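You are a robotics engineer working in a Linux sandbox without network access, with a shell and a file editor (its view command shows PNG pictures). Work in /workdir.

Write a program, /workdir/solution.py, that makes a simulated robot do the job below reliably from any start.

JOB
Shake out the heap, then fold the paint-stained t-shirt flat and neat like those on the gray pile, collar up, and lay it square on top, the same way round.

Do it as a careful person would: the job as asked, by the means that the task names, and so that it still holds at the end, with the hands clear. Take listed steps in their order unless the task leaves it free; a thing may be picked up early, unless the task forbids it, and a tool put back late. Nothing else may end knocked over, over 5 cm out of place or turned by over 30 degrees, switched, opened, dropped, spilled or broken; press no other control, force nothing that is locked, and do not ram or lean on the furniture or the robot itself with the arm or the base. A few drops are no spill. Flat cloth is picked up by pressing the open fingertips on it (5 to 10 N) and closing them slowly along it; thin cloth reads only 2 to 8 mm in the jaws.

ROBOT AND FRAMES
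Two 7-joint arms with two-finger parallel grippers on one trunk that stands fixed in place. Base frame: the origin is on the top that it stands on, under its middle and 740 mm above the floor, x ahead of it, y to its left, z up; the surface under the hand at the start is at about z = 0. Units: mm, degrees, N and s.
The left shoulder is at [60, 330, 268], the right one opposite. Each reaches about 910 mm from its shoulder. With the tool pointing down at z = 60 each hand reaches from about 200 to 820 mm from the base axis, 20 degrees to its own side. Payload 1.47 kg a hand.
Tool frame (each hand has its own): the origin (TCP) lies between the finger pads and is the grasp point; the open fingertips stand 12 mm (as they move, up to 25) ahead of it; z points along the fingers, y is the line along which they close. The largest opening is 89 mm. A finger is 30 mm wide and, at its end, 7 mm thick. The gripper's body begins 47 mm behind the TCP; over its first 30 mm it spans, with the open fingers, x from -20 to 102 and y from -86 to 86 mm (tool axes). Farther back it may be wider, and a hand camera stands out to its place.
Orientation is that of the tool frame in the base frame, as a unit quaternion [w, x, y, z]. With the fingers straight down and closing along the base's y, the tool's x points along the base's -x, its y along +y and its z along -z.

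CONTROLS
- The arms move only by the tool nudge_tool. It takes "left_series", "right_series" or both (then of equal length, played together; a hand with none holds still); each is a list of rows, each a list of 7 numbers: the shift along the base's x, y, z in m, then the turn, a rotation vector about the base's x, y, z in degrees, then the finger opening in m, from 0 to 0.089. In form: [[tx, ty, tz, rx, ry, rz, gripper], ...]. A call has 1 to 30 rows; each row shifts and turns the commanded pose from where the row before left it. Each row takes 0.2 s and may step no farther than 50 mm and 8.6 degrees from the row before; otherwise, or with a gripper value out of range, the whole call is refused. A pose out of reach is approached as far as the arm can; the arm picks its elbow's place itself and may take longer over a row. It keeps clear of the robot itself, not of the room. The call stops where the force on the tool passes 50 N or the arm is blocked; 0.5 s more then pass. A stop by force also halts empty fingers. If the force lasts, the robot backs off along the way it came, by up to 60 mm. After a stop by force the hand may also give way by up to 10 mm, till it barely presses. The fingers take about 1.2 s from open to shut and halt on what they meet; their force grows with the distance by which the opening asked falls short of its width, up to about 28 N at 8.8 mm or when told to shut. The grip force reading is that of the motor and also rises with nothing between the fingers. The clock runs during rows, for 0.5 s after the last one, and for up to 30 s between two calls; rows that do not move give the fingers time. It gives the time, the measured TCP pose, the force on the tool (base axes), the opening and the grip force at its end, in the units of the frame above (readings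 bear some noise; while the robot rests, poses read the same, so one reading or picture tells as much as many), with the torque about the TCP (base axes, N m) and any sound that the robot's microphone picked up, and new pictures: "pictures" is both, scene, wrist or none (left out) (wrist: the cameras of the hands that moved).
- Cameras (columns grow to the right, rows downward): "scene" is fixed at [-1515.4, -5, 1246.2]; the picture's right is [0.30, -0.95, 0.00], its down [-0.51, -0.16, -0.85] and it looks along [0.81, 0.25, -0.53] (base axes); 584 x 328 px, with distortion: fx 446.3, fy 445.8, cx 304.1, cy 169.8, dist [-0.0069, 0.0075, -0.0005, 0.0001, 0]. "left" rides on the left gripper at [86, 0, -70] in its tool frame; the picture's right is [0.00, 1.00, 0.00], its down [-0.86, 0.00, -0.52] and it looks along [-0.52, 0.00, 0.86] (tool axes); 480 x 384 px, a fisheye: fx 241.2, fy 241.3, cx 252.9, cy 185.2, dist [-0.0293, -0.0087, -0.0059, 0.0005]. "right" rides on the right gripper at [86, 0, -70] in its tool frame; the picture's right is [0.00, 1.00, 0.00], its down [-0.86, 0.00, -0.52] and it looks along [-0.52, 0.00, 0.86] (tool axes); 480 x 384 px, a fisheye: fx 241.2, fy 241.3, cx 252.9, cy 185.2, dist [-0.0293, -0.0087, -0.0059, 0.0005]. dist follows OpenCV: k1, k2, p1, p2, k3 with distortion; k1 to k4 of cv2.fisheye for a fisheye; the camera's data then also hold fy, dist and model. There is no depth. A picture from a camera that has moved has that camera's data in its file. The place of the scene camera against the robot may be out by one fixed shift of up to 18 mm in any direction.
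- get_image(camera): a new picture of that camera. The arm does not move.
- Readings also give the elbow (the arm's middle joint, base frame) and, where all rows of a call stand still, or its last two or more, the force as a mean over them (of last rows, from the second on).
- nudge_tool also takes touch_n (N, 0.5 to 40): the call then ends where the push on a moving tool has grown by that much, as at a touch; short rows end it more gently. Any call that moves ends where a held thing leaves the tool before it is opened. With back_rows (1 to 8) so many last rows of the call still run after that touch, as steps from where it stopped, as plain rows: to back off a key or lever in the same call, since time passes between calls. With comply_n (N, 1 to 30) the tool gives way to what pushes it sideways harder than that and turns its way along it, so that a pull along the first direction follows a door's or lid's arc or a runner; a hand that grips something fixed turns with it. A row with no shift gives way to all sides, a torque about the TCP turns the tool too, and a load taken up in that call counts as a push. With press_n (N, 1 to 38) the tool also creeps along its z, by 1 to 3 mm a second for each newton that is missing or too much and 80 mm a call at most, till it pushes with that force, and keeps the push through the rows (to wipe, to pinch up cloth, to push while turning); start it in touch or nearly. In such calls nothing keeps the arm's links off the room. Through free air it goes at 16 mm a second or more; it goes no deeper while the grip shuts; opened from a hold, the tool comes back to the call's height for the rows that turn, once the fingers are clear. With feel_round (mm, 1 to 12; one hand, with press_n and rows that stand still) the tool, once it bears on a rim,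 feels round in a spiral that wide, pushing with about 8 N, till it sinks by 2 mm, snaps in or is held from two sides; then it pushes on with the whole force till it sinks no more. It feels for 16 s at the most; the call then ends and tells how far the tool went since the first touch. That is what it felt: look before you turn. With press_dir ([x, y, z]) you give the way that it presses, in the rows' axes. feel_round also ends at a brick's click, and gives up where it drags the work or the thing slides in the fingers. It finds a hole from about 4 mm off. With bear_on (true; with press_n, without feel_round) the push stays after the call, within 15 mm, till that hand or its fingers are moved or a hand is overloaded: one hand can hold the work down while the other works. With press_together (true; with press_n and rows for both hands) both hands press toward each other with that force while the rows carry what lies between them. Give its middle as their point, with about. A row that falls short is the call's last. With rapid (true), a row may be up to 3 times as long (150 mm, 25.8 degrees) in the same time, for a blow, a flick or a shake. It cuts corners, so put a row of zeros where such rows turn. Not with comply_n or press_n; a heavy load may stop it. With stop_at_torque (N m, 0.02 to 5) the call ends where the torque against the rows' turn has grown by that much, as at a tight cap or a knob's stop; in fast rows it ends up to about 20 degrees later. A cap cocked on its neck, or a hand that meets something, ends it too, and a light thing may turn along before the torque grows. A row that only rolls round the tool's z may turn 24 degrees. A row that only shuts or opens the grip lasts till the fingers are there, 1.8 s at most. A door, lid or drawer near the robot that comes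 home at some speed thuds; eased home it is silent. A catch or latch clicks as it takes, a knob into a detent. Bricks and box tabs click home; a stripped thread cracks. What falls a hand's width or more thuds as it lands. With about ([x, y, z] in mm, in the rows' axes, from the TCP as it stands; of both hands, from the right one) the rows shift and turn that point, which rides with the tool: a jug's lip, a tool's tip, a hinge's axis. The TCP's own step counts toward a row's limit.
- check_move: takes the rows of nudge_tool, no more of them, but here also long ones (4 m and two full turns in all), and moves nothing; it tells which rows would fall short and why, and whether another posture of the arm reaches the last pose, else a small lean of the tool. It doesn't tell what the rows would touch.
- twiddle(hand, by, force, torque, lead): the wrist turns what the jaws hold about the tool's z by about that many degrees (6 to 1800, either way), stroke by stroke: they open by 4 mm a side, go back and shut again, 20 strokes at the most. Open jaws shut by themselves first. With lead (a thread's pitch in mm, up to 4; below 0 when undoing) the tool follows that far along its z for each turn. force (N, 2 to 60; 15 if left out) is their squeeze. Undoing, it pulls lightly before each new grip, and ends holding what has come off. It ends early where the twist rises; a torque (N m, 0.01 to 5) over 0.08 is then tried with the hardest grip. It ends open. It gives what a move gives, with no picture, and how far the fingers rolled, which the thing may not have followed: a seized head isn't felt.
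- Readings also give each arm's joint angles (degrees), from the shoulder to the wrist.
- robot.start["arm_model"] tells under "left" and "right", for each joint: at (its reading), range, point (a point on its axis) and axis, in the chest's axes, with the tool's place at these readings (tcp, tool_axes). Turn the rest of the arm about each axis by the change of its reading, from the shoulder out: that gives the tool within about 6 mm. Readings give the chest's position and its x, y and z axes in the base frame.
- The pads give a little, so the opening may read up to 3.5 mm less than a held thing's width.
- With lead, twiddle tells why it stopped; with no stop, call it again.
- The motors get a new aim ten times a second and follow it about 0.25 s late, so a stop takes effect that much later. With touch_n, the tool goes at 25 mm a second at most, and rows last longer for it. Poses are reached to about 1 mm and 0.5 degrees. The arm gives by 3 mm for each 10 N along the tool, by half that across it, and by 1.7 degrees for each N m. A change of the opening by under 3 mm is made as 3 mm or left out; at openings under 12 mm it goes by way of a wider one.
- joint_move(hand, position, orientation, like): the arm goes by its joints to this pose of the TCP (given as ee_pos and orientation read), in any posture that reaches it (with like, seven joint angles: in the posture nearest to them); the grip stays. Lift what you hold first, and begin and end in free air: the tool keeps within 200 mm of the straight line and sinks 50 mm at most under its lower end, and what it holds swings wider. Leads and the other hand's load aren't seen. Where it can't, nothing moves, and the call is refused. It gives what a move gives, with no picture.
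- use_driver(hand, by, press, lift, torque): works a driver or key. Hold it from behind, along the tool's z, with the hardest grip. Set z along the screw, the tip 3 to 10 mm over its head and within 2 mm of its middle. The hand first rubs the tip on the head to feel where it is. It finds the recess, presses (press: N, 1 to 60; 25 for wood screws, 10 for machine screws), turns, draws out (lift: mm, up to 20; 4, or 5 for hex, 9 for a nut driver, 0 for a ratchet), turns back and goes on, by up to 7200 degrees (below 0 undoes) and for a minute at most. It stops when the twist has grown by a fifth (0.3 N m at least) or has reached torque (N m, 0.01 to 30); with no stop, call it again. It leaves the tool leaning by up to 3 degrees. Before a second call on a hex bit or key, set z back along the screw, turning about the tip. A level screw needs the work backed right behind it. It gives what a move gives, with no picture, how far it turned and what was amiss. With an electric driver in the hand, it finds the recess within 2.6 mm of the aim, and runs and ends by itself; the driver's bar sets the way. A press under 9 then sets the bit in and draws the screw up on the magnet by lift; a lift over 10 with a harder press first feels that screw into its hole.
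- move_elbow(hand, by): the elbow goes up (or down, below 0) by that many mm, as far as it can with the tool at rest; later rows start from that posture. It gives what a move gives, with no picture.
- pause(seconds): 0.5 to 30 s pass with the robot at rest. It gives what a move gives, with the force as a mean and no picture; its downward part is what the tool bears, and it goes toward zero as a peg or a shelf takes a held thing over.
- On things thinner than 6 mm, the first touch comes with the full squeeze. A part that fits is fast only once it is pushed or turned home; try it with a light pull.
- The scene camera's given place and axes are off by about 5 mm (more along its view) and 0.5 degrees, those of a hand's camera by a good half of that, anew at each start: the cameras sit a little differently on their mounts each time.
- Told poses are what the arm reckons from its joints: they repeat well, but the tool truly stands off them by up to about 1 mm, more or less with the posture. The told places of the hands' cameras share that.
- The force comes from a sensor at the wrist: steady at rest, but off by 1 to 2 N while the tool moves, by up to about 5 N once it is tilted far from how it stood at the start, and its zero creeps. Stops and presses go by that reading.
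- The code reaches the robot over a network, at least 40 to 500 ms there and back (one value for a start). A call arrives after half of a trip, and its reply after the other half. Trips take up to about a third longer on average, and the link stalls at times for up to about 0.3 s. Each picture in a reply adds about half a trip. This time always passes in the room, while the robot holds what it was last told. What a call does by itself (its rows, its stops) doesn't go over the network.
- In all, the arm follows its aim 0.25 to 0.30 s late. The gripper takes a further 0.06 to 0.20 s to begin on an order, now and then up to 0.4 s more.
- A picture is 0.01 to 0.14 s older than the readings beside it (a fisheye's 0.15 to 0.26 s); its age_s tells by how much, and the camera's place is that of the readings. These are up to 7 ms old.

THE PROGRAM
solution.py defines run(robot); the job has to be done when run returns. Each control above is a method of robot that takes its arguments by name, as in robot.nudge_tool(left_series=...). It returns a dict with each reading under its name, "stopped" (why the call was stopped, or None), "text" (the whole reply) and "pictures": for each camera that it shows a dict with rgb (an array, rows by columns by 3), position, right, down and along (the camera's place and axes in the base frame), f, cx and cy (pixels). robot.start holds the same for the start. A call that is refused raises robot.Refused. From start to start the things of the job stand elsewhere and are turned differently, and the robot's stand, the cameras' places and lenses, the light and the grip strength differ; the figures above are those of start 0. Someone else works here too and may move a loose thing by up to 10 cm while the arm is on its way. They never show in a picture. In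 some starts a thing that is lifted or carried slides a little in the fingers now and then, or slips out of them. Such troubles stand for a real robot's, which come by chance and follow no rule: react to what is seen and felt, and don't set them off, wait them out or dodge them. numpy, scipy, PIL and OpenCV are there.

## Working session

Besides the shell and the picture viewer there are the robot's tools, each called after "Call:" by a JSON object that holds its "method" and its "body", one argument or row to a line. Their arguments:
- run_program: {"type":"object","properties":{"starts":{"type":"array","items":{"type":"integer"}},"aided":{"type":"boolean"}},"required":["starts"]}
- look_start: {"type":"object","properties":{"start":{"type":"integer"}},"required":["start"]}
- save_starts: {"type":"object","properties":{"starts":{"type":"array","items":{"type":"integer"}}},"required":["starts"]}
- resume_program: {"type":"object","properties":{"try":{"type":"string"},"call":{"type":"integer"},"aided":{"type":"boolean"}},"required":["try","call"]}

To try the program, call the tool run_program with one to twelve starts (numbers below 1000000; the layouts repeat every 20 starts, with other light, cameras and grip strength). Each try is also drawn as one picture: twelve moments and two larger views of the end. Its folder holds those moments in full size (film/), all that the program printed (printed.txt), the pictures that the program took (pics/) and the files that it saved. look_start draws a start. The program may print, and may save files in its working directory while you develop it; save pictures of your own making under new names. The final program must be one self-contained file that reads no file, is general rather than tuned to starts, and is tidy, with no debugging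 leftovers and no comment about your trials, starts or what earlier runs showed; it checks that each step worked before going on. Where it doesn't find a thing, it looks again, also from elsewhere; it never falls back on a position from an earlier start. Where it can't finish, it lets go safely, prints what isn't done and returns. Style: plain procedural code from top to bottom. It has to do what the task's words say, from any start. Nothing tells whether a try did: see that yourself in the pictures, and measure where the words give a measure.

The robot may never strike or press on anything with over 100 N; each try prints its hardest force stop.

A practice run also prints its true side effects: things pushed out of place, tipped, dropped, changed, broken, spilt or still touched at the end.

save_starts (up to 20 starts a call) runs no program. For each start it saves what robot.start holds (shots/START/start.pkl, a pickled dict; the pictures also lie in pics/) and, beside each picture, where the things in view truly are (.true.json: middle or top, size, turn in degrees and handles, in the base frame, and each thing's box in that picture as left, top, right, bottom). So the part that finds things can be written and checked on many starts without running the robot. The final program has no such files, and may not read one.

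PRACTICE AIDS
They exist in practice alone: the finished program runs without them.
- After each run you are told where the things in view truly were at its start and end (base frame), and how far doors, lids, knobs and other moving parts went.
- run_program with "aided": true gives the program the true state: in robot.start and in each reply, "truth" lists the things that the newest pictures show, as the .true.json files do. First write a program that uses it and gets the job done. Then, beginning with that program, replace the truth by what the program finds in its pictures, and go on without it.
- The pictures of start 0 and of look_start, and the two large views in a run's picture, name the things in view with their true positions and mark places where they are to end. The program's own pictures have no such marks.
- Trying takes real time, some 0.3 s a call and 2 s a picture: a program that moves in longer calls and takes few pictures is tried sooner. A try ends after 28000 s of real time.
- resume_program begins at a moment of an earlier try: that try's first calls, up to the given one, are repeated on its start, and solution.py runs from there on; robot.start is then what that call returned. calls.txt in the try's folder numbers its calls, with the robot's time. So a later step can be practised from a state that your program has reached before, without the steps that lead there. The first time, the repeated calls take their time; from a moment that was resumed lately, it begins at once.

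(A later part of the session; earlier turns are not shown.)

View /workdir/v/m.png

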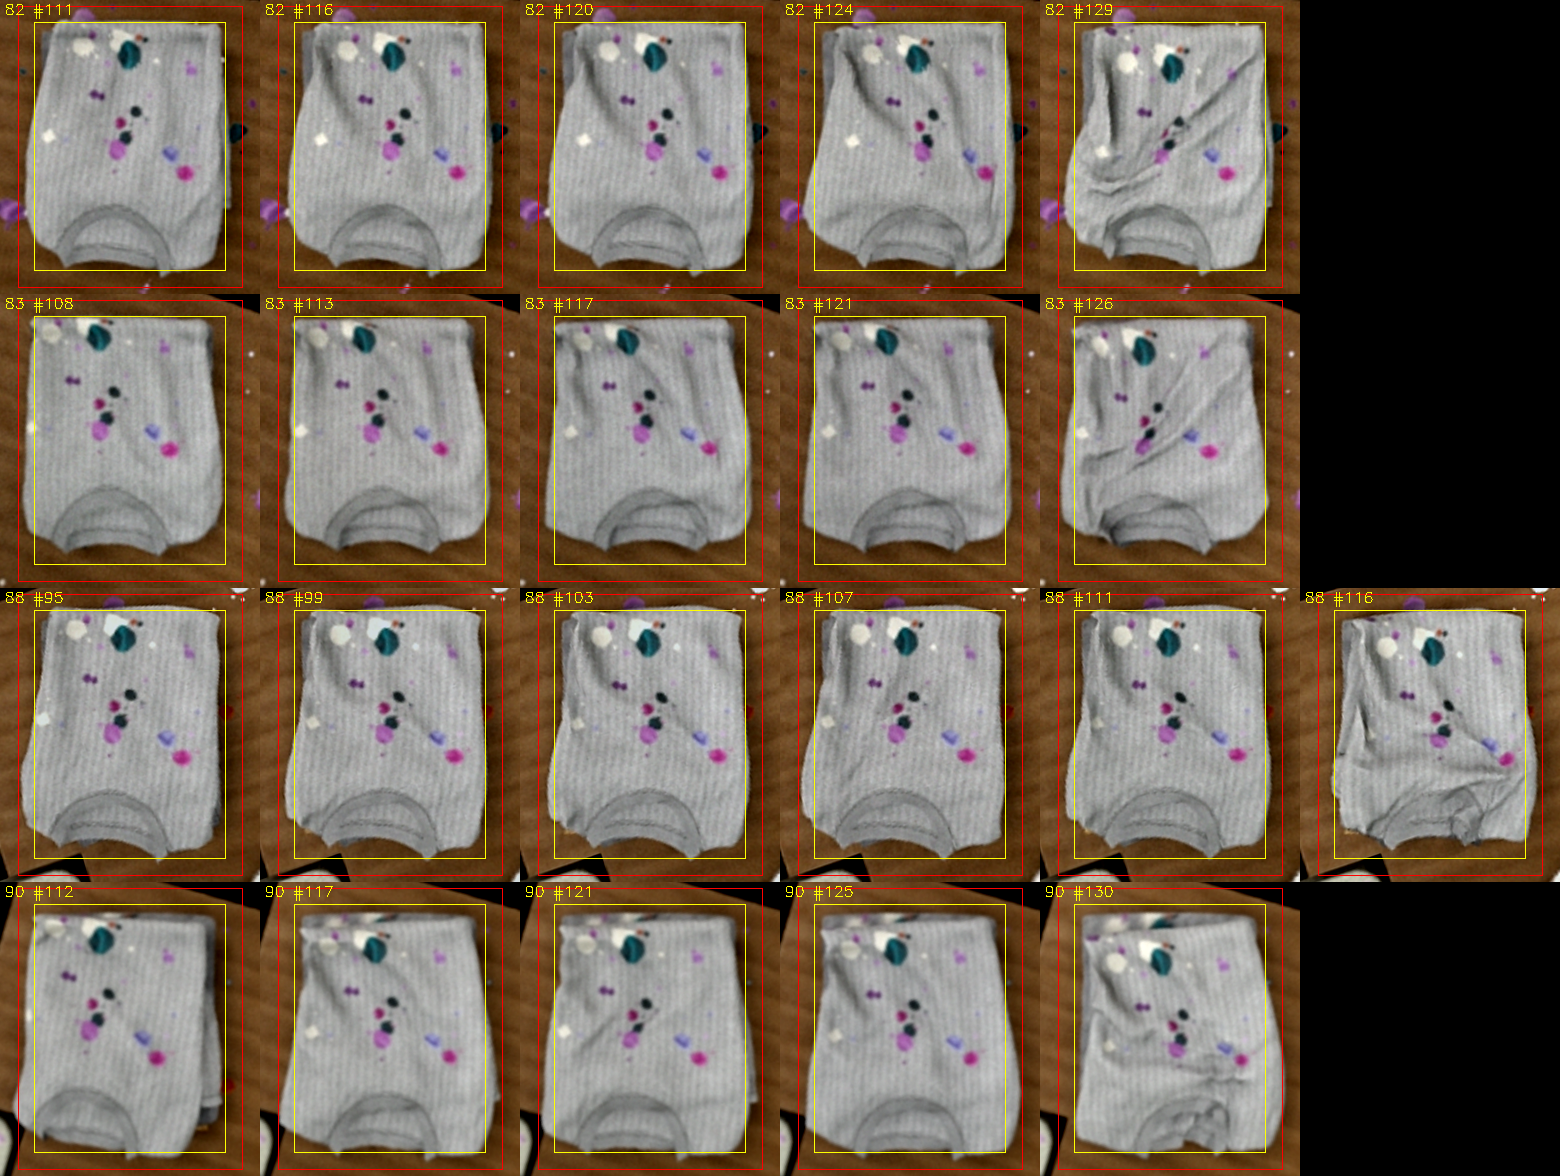

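View /workdir/v/m1.png

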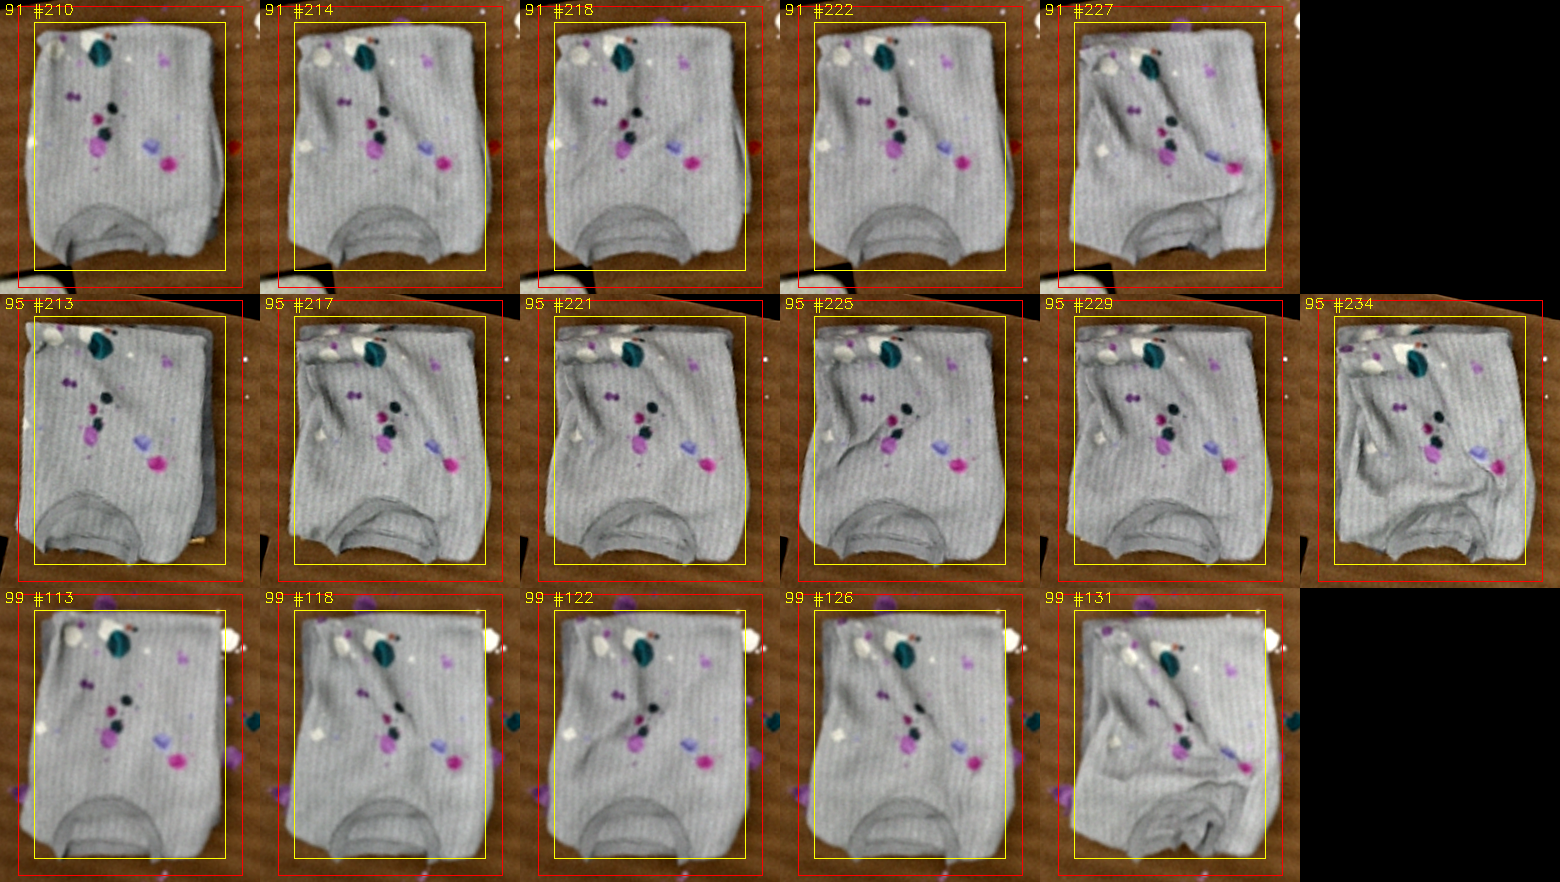

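```bash
cd /workdir; ls; wc -l lib.py arm.py see.py fit.py job.py dbg.py; cat job.py
```

```text
a1.py
act.py
arm.py
b.sh
dbg.py
dry.py
dry2.py
e.py
e007.py
e010.py
f1.py
f2.py
f3.py
f4.py
f5.py
fake.py
fall.sh
fit.py
ikm.py
jl.py
job.py
kin.py
lib.py
lib0.py
mkstate.py
mm.py
mont.py
off.py
old
pics
pv.py
pv2.py
pv3.py
pv4.py
pv5.py
pv6.py
r1.py
r2.py
r3.py
rd.py
rp.py
runs
sc.py
see.py
shots
show.py
sm.py
solution.py
start0
state.py
t1.py
t10.py
t11.py
t12.py
t13.py
t14.py
t15.py
t2.py
t3.py
t4.py
t5.py
t6.py
t7.py
t8.py
t9.py
tmp
v
vis.py
  110 lib.py
  224 arm.py
  170 see.py
   57 fit.py
  586 job.py
  109 dbg.py
 1256 total
# ---------------------------------------------------------------- shaking out

STAND = {'left': (430, 130, 480), 'right': (430, -270, 480)}


def stand_at(place, heading=0.0):
    """Waypoints to a place from which the hand's camera overlooks the table."""
    return [at(place, heading, 12 * unit(heading), 89), at()]


def first_look():
    """Find the pile, and the paint spots on the table, which are not to be taken for cloth."""
    for place in ((400, 330, 490), (400, 470, 560), (330, 250, 560)):
        move({'left': stand_at(place), 'right': stand_at((400, -100, 490))})
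        pic = shot('left')
        pile = find_pile(pic)
        if pile is not None:
            S['pile'] = pile
            break
    if 'pile' not in S:
        raise Trouble('the pile was not found')
    print('pile', np.round(S['pile']))  #D
    spots, large = np.zeros(GX.shape, bool), np.zeros(GX.shape, bool)
    for pic in (pic, shot('right')):
        gray = not_wood(*top_view(pic)) & ~pile_shadow(pic, 4)
        spots |= gray
        for piece in pieces(gray, 4000):
            large |= piece
    S['spots'] = morph(spots & ~morph(large, cv2.MORPH_DILATE, 10), cv2.MORPH_DILATE, 6)


def within_reach(hand):
    """Where on the table that hand can pinch, however it is turned."""
    near_pile = morph(polygon(box_corners(S['pile'])), cv2.MORPH_DILATE, 45)
    roomy = (np.hypot(GX - 60, np.abs(GY) - 330) > 200) & (GX > 190) & (GX < 636) & (GY > -365)
    x, y, z = S['pose'][OTHER[hand]][:3]
    apart = (np.hypot(GX - x, GY - y) > 220) | (z > 450)
    return (np.hypot(GX - 60, GY - SHOULDER[hand][1]) < 825) & roomy & apart & TABLE & ~near_pile


def tip_of(hand, cloth, direction, inset):
    """The point nearest to the cloth's farthest tip that the hand can pinch, and a heading for that."""
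    points, good = points_of(morph(cloth, cv2.MORPH_OPEN, 6)), points_of(morph(cloth, cv2.MORPH_ERODE, 8) & within_reach(hand))
    if not len(good):
        raise Trouble('no cloth within reach of the %s hand' % hand)
    end = points[np.argmax(points @ unit(direction))]
    along = bearing(end - points[np.linalg.norm(points - end, axis=1) < 60].mean(0))
    point = good[np.argmin(np.linalg.norm(good - end + inset * unit(along), axis=1))]
    off = wrap(along - handy(hand, point), 180)
    upright = np.linalg.norm(lean_for(hand, (*point, 0))) < 15
    return point, handy(hand, point) + upright * np.sign(off) * max(0, abs(off) - 35)


def far_end(view):
    return GX[view['cloth']].max(initial=0)


def pinch_tip(hand, direction, depth=700.0, z=8.0):
    """Pinch the tip that lies farthest in that direction, within depth of the shirt's far end; the hand starts where it overlooks it."""
    stand = S['pose'][hand].copy()
    for inset, opening, level, thickest in ((22, 60, 0, 22), (32, 44, -1, 22), (14, 44, -2, 44)):
        view = look([hand], z)
        point, heading = tip_of(hand, view['cloth'] & (GX > far_end(view) - depth), direction, inset)
        dbg_draw(view, 'tip', [point])  #D
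        pinch({hand: pinch_path(hand, point, heading, opening, level, above=160)})
        if holds(hand) and width(hand) < thickest:
            return
        move({hand: [at(grip=60, rows=2), at(z=160)] + stand_at(stand[:3], stand[3])})
    raise Trouble('the %s hand gets no hold' % hand)


def hang_and_shake(hand):
    move_holding({hand: [at(z=130), at((430, 130, 520), -35 * SIDE[hand]), at((425, 150, 820))]})
    shake([hand], (0, 0, -100), 2)


def draw_out():
    """The right hand shakes the shirt and draws it toward the wall; how far from that hand its lowest tip then lies."""
    hang_and_shake('right')
    move_holding({'right': [at((440, -220, 390)), at((430, -410, 310), 40, (0, -10))]}, 65)
    move({'left': stand_at((410, 110, 490), -20)})
    view = look(['left'], 8)
    dbg_draw(view, 'drawn')  #D
    print('   drawn', GY[view['cloth']].max(initial=WALL) - S['pose']['right'][1])  #D
    return GY[view['cloth']].max(initial=WALL) - S['pose']['right'][1]


def find_shirt():
    """The map of the shirt on the table. If it shows from nowhere, the shirt has been left on the pile."""
    for left, right in (((400, 250, 490), (400, -140, 490)), ((340, 120, 560), (450, -280, 520))):
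        move({'left': stand_at(left), 'right': stand_at(right)})
        cloth = look(z=20)['cloth']
        if cloth.sum() * CELL ** 2 > 12000:
            return cloth
    if 'thin' in S:
        take_off_pile()
    raise Trouble('the shirt was not found')


def take_two_tips():
    """Hang the shirt from any point, then from its lowest tip till it hangs at full length, and take the lower end too."""
    aside, watch = stand_at((380, 460, 490)), stand_at((430, -160, 480))
    cloth = find_shirt()
    if 3 * (cloth & within_reach('left')).sum() > (cloth & within_reach('right')).sum():
        move({'left': stand_at((400, 100, 490)), 'right': [at((500, -350, 620), 0, (40, 0))]})
        pinch_tip('left', 0, z=20)
        hang_and_shake('left')
        move_holding({'left': [at((435, 110, 640)), at((445, -170, 280), -52), at((440, -330, 220)), at(z=90)]})
        move({'left': [at(grip=60, rows=2), at(z=200), at((420, 50, 380))] + aside, 'right': [at()] * 3 + watch})
    else:
        move({'left': aside})
        pinch_tip('right', 0, z=20)
        draw_out()
    for least in (440, 420, 380, 300):
        if holds('right'):
            move({'left': aside, 'right': [at((440, -350, 100)), at(grip=60, rows=2), at(z=200)] + watch})
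        pinch_tip('right', 90)
        if draw_out() > least:
            return pinch_tip('left', 90)
    raise Trouble('the shirt does not hang out')


def gap_between():
    return np.linalg.norm(S['pose']['left'][:3] - S['pose']['right'][:3])


def draw_taut(stride):
    """Move the left hand away from the right one till the cloth between them pulls; returns how far it went."""
    (x, y, z), slack, pull, gone = S['pose']['left'][:3], S['reply']['right_wrist_force'][1], 0.0, 0.0
    while pull < 1.5 and gap_between() < 720:
        gone += stride if pull < 0.6 else stride / 2
        move_holding({'left': [at((x, y + gone, z))]})
        pull = S['reply']['right_wrist_force'][1] - slack
        dbg_log('gap %.0f pull %.1f' % (gap_between(), pull))  #D
    if pull > 2.5:
        gone -= min(stride / 2, 6 * (pull - 1.5))
        move_holding({'left': [at((x, y + gone, z))]})
    return gone


def spread_and_shake():
    """Lift the shirt with both hands, draw it taut between them and shake it."""
    gap = max(gap_between() - 10, 300)

    def pair(x, z):
        return at((x, gap - 370, z), 80), at((x, -370, z), 35)
    rise = tuple(at(z=max(S['pose'][hand][2], 120)) for hand in HANDS) if gap < 330 else (at(), at())
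    move_holding(both(rise, pair(540, 480), pair(600, 680), (at(), at())))
    draw_taut(44)
    shake(HANDS, (0, 0, -100), 2)
    dbg_scene()  #D


def lay_across():
    """Draw the hanging shirt over the table toward the robot, still holding it."""
    y = S['pose']['left'][1]
    pairs = [(at((x, y, z), lean=(lean, 0)), at((x + more, -370, z), lean=(lean, 0))) for x, z, more, lean in ((690, 450, 0, 0), (300, 240, 30, 10))]
    move_holding(both(*pairs, (at(), at())), 65)


def draw_in(view):
    """Raise the hands till the shirt's far end is well on the table."""
    for _ in range(3):
        if far_end(view) < 640:
            return
        rise = 100 if far_end(view) > 655 else 50
        move_holding({hand: [at(z=S['pose'][hand][2] + rise), at()] for hand in HANDS}, 50)
        view = look()


def lay_short():
    """A shirt that hangs short is laid anew from lower down, so that its far end comes free of the hands."""
    move_holding({hand: [at((x, S['pose'][hand][1], z)) for x, z in ((640, 420), (450, 140))] for hand in HANDS}, 65)


def take_far_corner(hand, direction):
    """One hand lets go and takes a corner at the shirt's far end, while the other keeps its hold."""
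    stand = stand_at((450, -20, 480), -15) if hand == 'left' else stand_at((450, -110, 480), 10)
    move({hand: [at(z=150), at(grip=60, rows=2), at(z=260)] + stand, OTHER[hand]: [at(z=150)]})
    pinch_tip(hand, direction, 200.0, 3.0)


def lies_open(view):
    """Whether the half of the shirt that is away from the hands lies spread out, the collar toward the pile."""
    zone = across(layout()) > 90
    if (view['cloth'] & zone).sum() * CELL ** 2 < 45000:
        return False
    (fit, amiss), (_, reverse) = (fit_shirt(view, zone, turn + np.arange(80, 111, 3)) for turn in (0, 180))
    print('   held fit', np.round(fit), amiss, reverse)  #D
    dbg_draw(view, 'held', lines=[on_shirt(fit, OUTLINE)])  #D
    return amiss < min(9500, 0.75 * reverse) and np.linalg.norm(fit[:2] - layout()[:2]) < 180


def shake_out():
    """Go from corner to corner till the left hand has a sleeve, and the right one the hem on that side.

    The hem's corners are under 440 mm apart, those of one side under 545. The ribs run straight
    away from the hands if these have both sleeves or both corners of the hem.
    """
    take_two_tips()
    takers, short = [], False
    for _ in range(10):
        spread_and_shake()
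        gap = gap_between()
        narrow = gap < 545
        if narrow:
            lay_sideways(corner_hold())
        else:
            lay_across()
        view = look()
        if narrow and gap > 425 and lies_open(view):
            return fold_over(corner_hold(), 70)
        dbg_draw(view, 'laid')  #D
        axis = ribs(view, GX > 400, 35)
        lengthwise = axis is not None and abs(wrap(axis - 10 * narrow, 180)) < 20
        was_short, short = short, far_end(view) < 480
        if short:
            hand = OTHER[takers[-1]] if was_short else max(HANDS, key=width)
            direction = 30 * (hand == 'left')
            lay_short()
        elif lengthwise:
            hand, direction = ('right', -50) if gap > 440 else ('left', 85)
        else:
            hand, direction = 'right' if takers[-3:] == ['left'] * 3 else 'left', 0
        print('   turn', hand, direction, round(gap), 'far', far_end(view))  #D
        draw_in(view)
        take_far_corner(hand, direction)
        takers.append(hand)
    raise Trouble('the shirt does not open out')


# ---------------------------------------------------------------- folding
# A hold on one side of the shirt is: how much further out the left hand has it than the right one,
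# how far from the hem the left and the right hand have it, and their headings from the shirt's axis.

FOLD = 123.0
TAB = 28.0


def layout(spare=0.0):
    """Where the shirt is folded: between the wall and the pile, the collar toward the pile; spare is more room at the wall."""
    far, near = box_corners(S['pile'])[1:3]
    y = np.clip(np.interp(355, [near[0], far[0]], [near[1], far[1]]) - 720, -470, -430)
    return np.array([np.interp(y, [-470, -440], [378, 412]), y + spare, np.interp(y, [-470, -440], [97, 101])])


def across(fit):
    """For each cell of the map, how far it lies beyond the shirt's middle line."""
    return in_pattern(fit, np.dstack([GX, GY]))[..., 0]


def corner_hold():
    return [100.0, 15 + np.sqrt(max(gap_between(), 150) ** 2 - 100 ** 2), 15.0, -32, -32]


def topmost(fit, u):
    """How far up the shirt, at u across, the left fingers can come down beside the pile and the arm's foot."""
    heights = np.arange(760, 400, -2.0)
    points = on_shirt(fit, np.c_[np.full_like(heights, u), heights])
    free = (in_pattern(S['pile'][:3], points)[:, 0] > S['pile'][4] / 2 + 24) & (np.linalg.norm(points - SHOULDER['left'][:2], axis=1) > 175)
    return heights[free].max(initial=400)


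def side_pair(fit, hold, u, z, slope=90, lean=0.0):
    """Waypoints for a hold: the right hand at u across and z high, the left one further along the cloth's slope."""
    du, dz = hold[0] * unit(slope)
    top = hold[1] if z + dz > 80 else min(hold[1], topmost(fit, u + du))
    upper, lower = on_shirt(fit, [(u + du, top), (u, hold[2])])
    lean = lean * unit(fit[2] - 90)
    return at((*upper, z + dz), fit[2] + hold[3], lean), at((*lower, z), fit[2] + hold[4], lean + off_the_wall(fit, lower))


def off_the_wall(fit, place):
    return -np.interp(place[1], [-460, -380], [22, 0]) * unit(fit[2])


def lay_sideways(hold):
    """Draw the shirt, which hangs from one side, over the table's far edge toward the robot, still holding it."""
    fit = layout(65 if hold[0] else 0)
    outside = np.array([725, fit[1] + 12, 90])
    if hold[0]:
        pairs = [side_pair(outside, hold, 0, 540), side_pair(outside, hold, 0, 380), side_pair(fit, hold, 130, 290, 105), side_pair(fit, hold, -70, 225, 112, 12)]
    else:
        pairs = [side_pair(outside, hold, 0, 570), side_pair(outside, hold, 0, 300), side_pair(fit, hold, 130, 200), side_pair(fit, hold, -40, 80), side_pair(fit, hold, 12 - FOLD, 12)]
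    move_holding(both(*pairs, (at(), at())), 55)
    dbg_log('laid')  #D


def let_go(level, away):
    move({hand: release_path(hand, level, away) + stand_at(STAND[hand]) for hand in HANDS})


def fold_over(hold, flap):
    """Lay the held corners, with a flap that wide at the hem, back onto the shirt, and let them go."""
    fit, pairs = layout(65), []
    for angle in (90, 120, 150, 180):
        share = angle / 180
        u, z = -136 - flap * unit(angle)[0] - 16 * share, 0.85 * flap * unit(angle)[1] + 8 + 10 * share
        pairs.append(side_pair(fit, hold, u, z, 180 - angle, -30 * share ** 2))
    move_holding(both(*pairs), 40)
    dbg_log('folded')  #D
    let_go(11, unit(fit[2] - 90))


def look_flat():
    """The shirt as it lies with its near side folded: the view, the fit of the rest, and the area amiss there."""
    view = look()
    axis = ribs(view, GX > 350)
    fit, amiss = fit_shirt(view, across(layout()) > -40, np.arange(-8, 9, 4) + (layout()[2] if axis is None else axis))
    print('   flat fit', np.round(fit), amiss, 'stains', stains(view), 'layout', layout())  #D
    dbg_draw(view, 'flat', lines=[on_shirt(fit, OUTLINE)])  #D
    if amiss > 20000 or abs(fit[2] - layout()[2]) > 25:
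        raise Trouble('the shirt does not lie flat')
    return view, fit, amiss


def edge_along(view, fit, start, end):
    """How far along a line of the pattern, which starts on the cloth, the cloth reaches; NaN where its edge is hidden."""
    length = np.linalg.norm(np.subtract(end, start))
    columns, rows = np.round(cell_of(on_shirt(fit, np.linspace(start, end, int(length) + 1)))).astype(int).T
    rows, columns = np.clip(rows, 0, GX.shape[0] - 1), np.clip(columns, 0, GX.shape[1] - 1)
    reach = np.flatnonzero(view['cloth'][rows, columns]).max(initial=0)
    return float(reach) if view['known'][rows, columns][reach:reach + 24].any() and TABLE[rows, columns][reach:reach + 8].all() else np.nan


def hem_and_top(view, fit, u):
    """Where the cloth begins and ends at u across; the pattern stands in for a hidden edge."""
    seen = np.array([200 - edge_along(view, fit, (u, 200), (u, -80)), 400 + edge_along(view, fit, (u, 400), (u, 730))])
    return np.where(np.isnan(seen), [0, np.interp(abs(u), *np.array(HALF[6:3:-1]).T)], seen)


def pinch_side(fit, places, opening=2 * TAB, outward=0):
    """Pinch the shirt at two places of its pattern, closing across it; the hold, or None."""
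    places[0, 1] = min(places[0, 1], topmost(fit, places[0, 0]))
    places[1, 1] += max(0, -440 - on_shirt(fit, places[1])[1])
    paths = {}
    for hand, point, turn in zip(HANDS, on_shirt(fit, places), (-180, 0)):
        if point[0] + (1 + outward) * opening / 2 > 672:
            raise Trouble('the shirt lies too far out')
        paths[hand] = pinch_path(hand, point, fit[2] + turn, opening, -1.5, outward * unit(fit[2] - 90), off_the_wall(fit, point) / 2)
    pinch(paths)
    if all(map(holds, HANDS)):
        return [places[0, 0] - places[1, 0], places[0, 1], places[1, 1], -180, 0]
    let_go(3, np.zeros(2))
    return None


def far_corners(view, fit):
    """The places just inside the far sleeve's tip and the hem's far corner, as far as they lie on the table."""
    places = np.array([(324, 506), (194, hem_and_top(view, fit, 205)[0] + 22)], float)
    places[:, 0] -= np.maximum(0, on_shirt(fit, places)[:, 0] - 618) / unit(fit[2] - 90)[0]
    return places


def hang_by_side(fit, hold, u):
    """Lift the shirt by its far side, held at u across, draw it taut and shake it."""
    high = np.array([600, layout()[1] + 25, 90])
    slack = [hold[0], hold[1] - 15, *hold[2:]]
    move_holding(both(side_pair(fit, hold, u - 20, 100, 70), side_pair(high, slack, -60, 400), side_pair(high, slack, 0, 620), (at(), at())))
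    hold[1] += draw_taut(14) - 15
    shake(HANDS, (0, 0, -90), 1)
    dbg_scene()  #D


def turn_over(fit, hold, u):
    """Lift the shirt by its far side and lay it down on its other face."""
    hang_by_side(fit, hold, u)
    lay_sideways(hold)
    if hold[0]:
        fold_over(hold, 55)
    else:
        let_go(11, -0.6 * unit(layout()[2] - 90))


def lay_strip(hold):
    """The shirt hangs from a fold line. Draw its lower side onto the table, then lay the body back over it, the held flap underneath."""
    fit = np.array([458, max(layout()[1], -462), 94])
    outside = np.array([725, fit[1] + 12, 90])
    move_holding(both(side_pair(outside, hold, 0, 570), side_pair(outside, hold, 0, 300), side_pair(fit, hold, 60, 238), side_pair(fit, hold, -236, 196)), 55)
    dbg_log('inward')  #D
    move_holding(both(*(side_pair(fit, hold, u, z) for u, z in ((-176, 218), (-125, 206), (76, 36), (110, 14)))), 40)
    dbg_log('outward')  #D
    S['thin'] = (width('left') + width('right')) / 2
    let_go(13, 0.6 * unit(fit[2] - 90))
    return fit


def look_strip(fit):
    """The place of the folded strip, its width, and whether it is straight and face up."""
    view, heights = look(z=8), np.linspace(40, 600, 15)
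    near, far = (np.array([side * edge_along(view, fit, (0, v), (260 * side, v)) for v in heights]) for side in (-1, 1))
    seen = ~np.isnan(near + far)
    dbg_draw(view, 'strip', lines=[on_shirt(fit, OUTLINE)])  #D
    if seen.sum() < 8:
        raise Trouble('the folded shirt is not in view')
    slope, middle = theilslopes((near + far)[seen] / 2, heights[seen], method='joint')[:2]
    fit = np.r_[on_shirt(fit, (middle, 0)), fit[2] - np.degrees(np.arctan(slope))]
    hems, tops = np.array([hem_and_top(view, fit, u) for u in (-40, -20, 0, 20, 40)]).T
    fit[:2] = on_shirt(fit, (0, np.clip(np.median(tops) - 669, -20, 20)))
    widths = (far - near)[seen]
    breadth = np.median(widths)
    print('   strip', np.round(fit), np.round(near).tolist(), np.round(far).tolist(), breadth, hems.tolist(), tops.tolist(), stains(view))  #D
    even = np.sort(np.abs(widths - breadth))[-3] < 14 and widths.max() < breadth + 25
    return fit, breadth, even and abs(breadth - 264) < 17 and abs(np.median(tops) - 672) < 25 and np.median(hems) > -40 and stains(view) > 350


def fold_sides():
    """Turn the shirt over by a side's fold line till it lies flat on its back; then fold both sides under."""
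    for turn in range(8):
        view, fit, amiss = look_flat()
        hem, top = hem_and_top(view, fit, FOLD)
        print('   hem top', hem, round(top), hem_and_top(view, fit, 205)[0])  #D
        on_line = top > 618 and hem_and_top(view, fit, 205)[0] < hem + 45
        places = np.array([(FOLD, top - 28), (FOLD, hem + 22)]) if on_line else far_corners(view, fit)
        hold = pinch_side(fit, places) if on_line else pinch_side(fit, places, 50, 1)
        if hold and on_line and stains(view) > 350 and amiss < 2000 + 1000 * turn and hold[2] < 40:
            hang_by_side(fit, hold, FOLD)
            fit, breadth, straight = look_strip(lay_strip(hold))
            if straight:
                return fit
            places = np.array([(breadth / 2 - 24, 622), (breadth / 2 - 24, 28)])
            hold = pinch_side(fit, places)
        if hold:
            turn_over(fit, hold, places[1, 0])
    raise Trouble('the sides do not fold straight')


# ---------------------------------------------------------------- stacking

WAIST = 318.0
SPAN = 83.0


def over_pile():
    return stand_at((S['pile'][0] - 50, S['pile'][1], 490))


def pinch_waist(fit):
    """Pinch the strip at its waist, at either side, so that each hand has the flap beneath as well."""
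    hands = HANDS
    for attempt in range(3):
        paths = {hand: pinch_path(hand, on_shirt(fit, (SIDE[hand] * SPAN, WAIST)), fit[2] - 90, 66 + 6 * attempt, -3.5 - attempt, above=150) for hand in hands}
        pinch({hand: path[2:] if attempt else path for hand, path in paths.items()})
        dbg_log('waist')  #D
        hands = [hand for hand in HANDS if width(hand) < S['thin'] + 1.8]
        if not hands:
            return


def lay_on_pile(fit):
    """Lift the strip by its waist, which folds it in half, and draw it onto the pile, the collar trailing on top."""
    pile, end, short = S['pile'], S['pile'][3] / 2 - 33, 0.0

    def pair(middle, axis, z):
        return tuple(at((*middle + SIDE[hand] * SPAN * unit(axis + 90), z), axis + 90) for hand in HANDS)

    def on_pile(along, z):
        return pair(pile[:2] + along * unit(pile[2]) + (3 + 0.3 * short) * unit(pile[2] - 90), pile[2], z + PILE_TOP)
    while np.linalg.norm(on_pile(end - short, 24)[1][0][:3] - SHOULDER['right']) > REACH:
        short += 2
    print('   short', short)  #D
    middle = on_shirt(fit, (0, WAIST))
    move_holding(both(pair(middle, fit[2] - 180, 370), pair(middle + [0, 90], -45, 425)), 45)
    move_holding(both(pair(np.array([380.0, 200]), pile[2] - 10, 425), on_pile(end - 327, 370), (at(rows=4), at())), 45)
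    dbg_log('hanging')  #D
    dbg_scene()  #D
    move_holding(both(on_pile(end - 322, 280), on_pile(end - 212, 170), on_pile(end - max(85, short + 25), 62), on_pile(end - short, 24)), 33)
    dbg_log('down')  #D
    away = 0.5 * unit(pile[2])
    if short:
        move({'right': release_path('right', PILE_TOP + 20, away)})
        move({'left': [at(S['pose']['left'][:2] + short * (unit(pile[2]) + 0.5 * unit(pile[2] + 90)))]}, 15)
    move({hand: release_path(hand, PILE_TOP + 20, away) for hand in HANDS if S['pose'][hand][6] == 0})
    move({'left': [at((*pile[:2] + [0, 60], 300))] + over_pile(), 'right': [at((480, 170, 300))] + stand_at((430, -130, 480))})


def collar_offset(before, after):
    """How far the collar on top lies to the right of the one beneath and ahead of it, and how much alike they are."""
    points = on_shirt(S['pile'][:3], np.dstack(np.meshgrid(np.arange(-156, 157, CELL), np.arange(-10, -255, -CELL))))
    shades = []
    for pic, z in ((before, PILE_TOP), (after, PILE_TOP + 10)):
        u, v, _ = np.float32(project(pic, np.insert(points, 2, z, axis=2)))
        tone = np.log(cv2.remap(pic['rgb'].sum(2, dtype=np.float32), u, v, cv2.INTER_LINEAR) + 12)
        shades.append(np.clip(cv2.GaussianBlur(tone, (0, 0), 1.5) - cv2.GaussianBlur(tone, (0, 0), 14), -0.05, 0.05))
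    _, likeness, _, corner = cv2.minMaxLoc(cv2.matchTemplate(shades[1], shades[0][30:-30, 30:-30], cv2.TM_CCOEFF_NORMED))
    return (corner[0] - 30) * CELL, (30 - corner[1]) * CELL, likeness


def stroke_aside(aside, force=4.0):
    """The collar end lies that far to the right: press the fingertips on it and draw it back to the middle."""
    pile, still = S['pile'], [0, 0, 0, 0, 0, 0, 0.07]
    start = on_shirt(pile[:3], (aside - 85 * np.sign(aside), -85))
    move({'left': [at((*start, 160), pile[2] + 90, grip=70), at(z=PILE_TOP + 24)]})
    step = [*map(float, aside / 5000 * unit(pile[2] + 90)), *still[2:]]
    S['reply'] = S['robot'].nudge_tool(left_series=[still] * 8 + [step] * 5 + [still] * 2, press_n=force)
    dbg_keep(S['reply'])  #D
    take_readings('left')
    dbg_log('stroked')  #D
    move({'left': [at(z=160)] + over_pile()})


def overhang(before, after):
    """How far the new cloth reaches over the pile's sides, and over its ends."""
    pile = S['pile']
    new = not_wood(*top_view(after, PILE_TOP + 10)) & ~morph(not_wood(*top_view(before, PILE_TOP + 10)), cv2.MORPH_DILATE, 4)
    offsets = np.abs(in_pattern(pile[:3], points_of(morph(new, cv2.MORPH_OPEN, 4))))
    dbg_draw(dict(image=top_view(after, PILE_TOP + 10)[0], cloth=new), 'end', lines=[box_corners(pile)])  #D
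    return offsets[offsets.max(1) < 400].max(0, initial=0) - pile[:2:-1] / 2


def square_up(before):
    """Stroke the collar end to the pile's middle; whether the shirt then lies square, smooth and collar up."""
    for strokes_left in (2, 1, 0):
        after = shot('left')
        aside, ahead, likeness = collar_offset(before, after)
        over = overhang(before, after)
        print('   collar', aside, ahead, round(likeness, 2), 'over', np.round(over))  #D
        if not strokes_left or likeness < 0.4 or abs(aside) < 10:
            break
        stroke_aside(aside, dbg_force())
    image, seen = top_view(after, PILE_TOP + 10)
    axis = ribs(dict(image=image, cloth=polygon(box_corners(S['pile']))), seen)
    dbg_lab(before)  #D
    return 0.4 < likeness < 0.92 and abs(aside) < 20 and -32 < ahead < 20 and (over < [22, 36]).all() and axis is not None and abs(wrap(axis - S['pile'][2], 180)) < 9


def stack(fit):
    """Look for the pile anew and lay the strip on it, folded in half; whether it then lies square."""
    move({'left': over_pile()})
    before = shot('left')
    pile = find_pile(before)
    if pile is not None:
        S['pile'] = pile
    move({'left': stand_at(STAND['left'])})
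    pinch_waist(fit)
    lay_on_pile(fit)
    dbg_log('done')  #D
    return square_up(before)


def take_off_pile():
    for attempt in range(3):
        pinch({'left': pinch_path('left', S['pile'][:2] - 40 * attempt * unit(S['pile'][2]), S['pile'][2], level=PILE_TOP + 6 - 2 * attempt, above=150)})
        dbg_log('off pile')  #D
        if holds('left'):
            return


def put_down():
    """Whatever is held is set down on the middle of the table, and both hands stand back."""
    for _ in range(3):
        try:
            move({hand: [at(z=max(S['pose'][hand][2], 200))] for hand in HANDS}, 40)
            held = [hand for hand in HANDS if holds(hand)]
            if held:
                places = {hand: (380, -100 + SIDE[hand] * (110 if len(held) == 2 else 0)) for hand in held}
                paths = {hand: [at(z=500), at((*places[hand], 500), 0), at(z=100)] for hand in held}
                move({hand: paths.get(hand, [at((430, 300 * SIDE[hand], 480), 0)]) for hand in HANDS}, 60)
            move({hand: [at(grip=60, rows=2), at(z=300)] + stand_at(STAND[hand]) for hand in HANDS})
            return
        except (Trouble, S['robot'].Refused):
            continue


PATIENCE = 900.0


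def run(robot):
    begin(robot)
    for attempts_left in range(9, -1, -1):
        try:
            first_look()
            shake_out()
            if stack(fold_sides()) and dbg_once():
                return
            print('The shirt does not lie square on the pile.')
            if not attempts_left or S['reply']['t'] > PATIENCE:
                break
            take_off_pile()
        except (Trouble, robot.Refused) as trouble:
            print('A step failed:', trouble)
            dbg_scene()  #D
        put_down()
        if S['reply']['t'] > PATIENCE:
            break
    print('Not done: the shirt is not folded neatly on the pile.')
```

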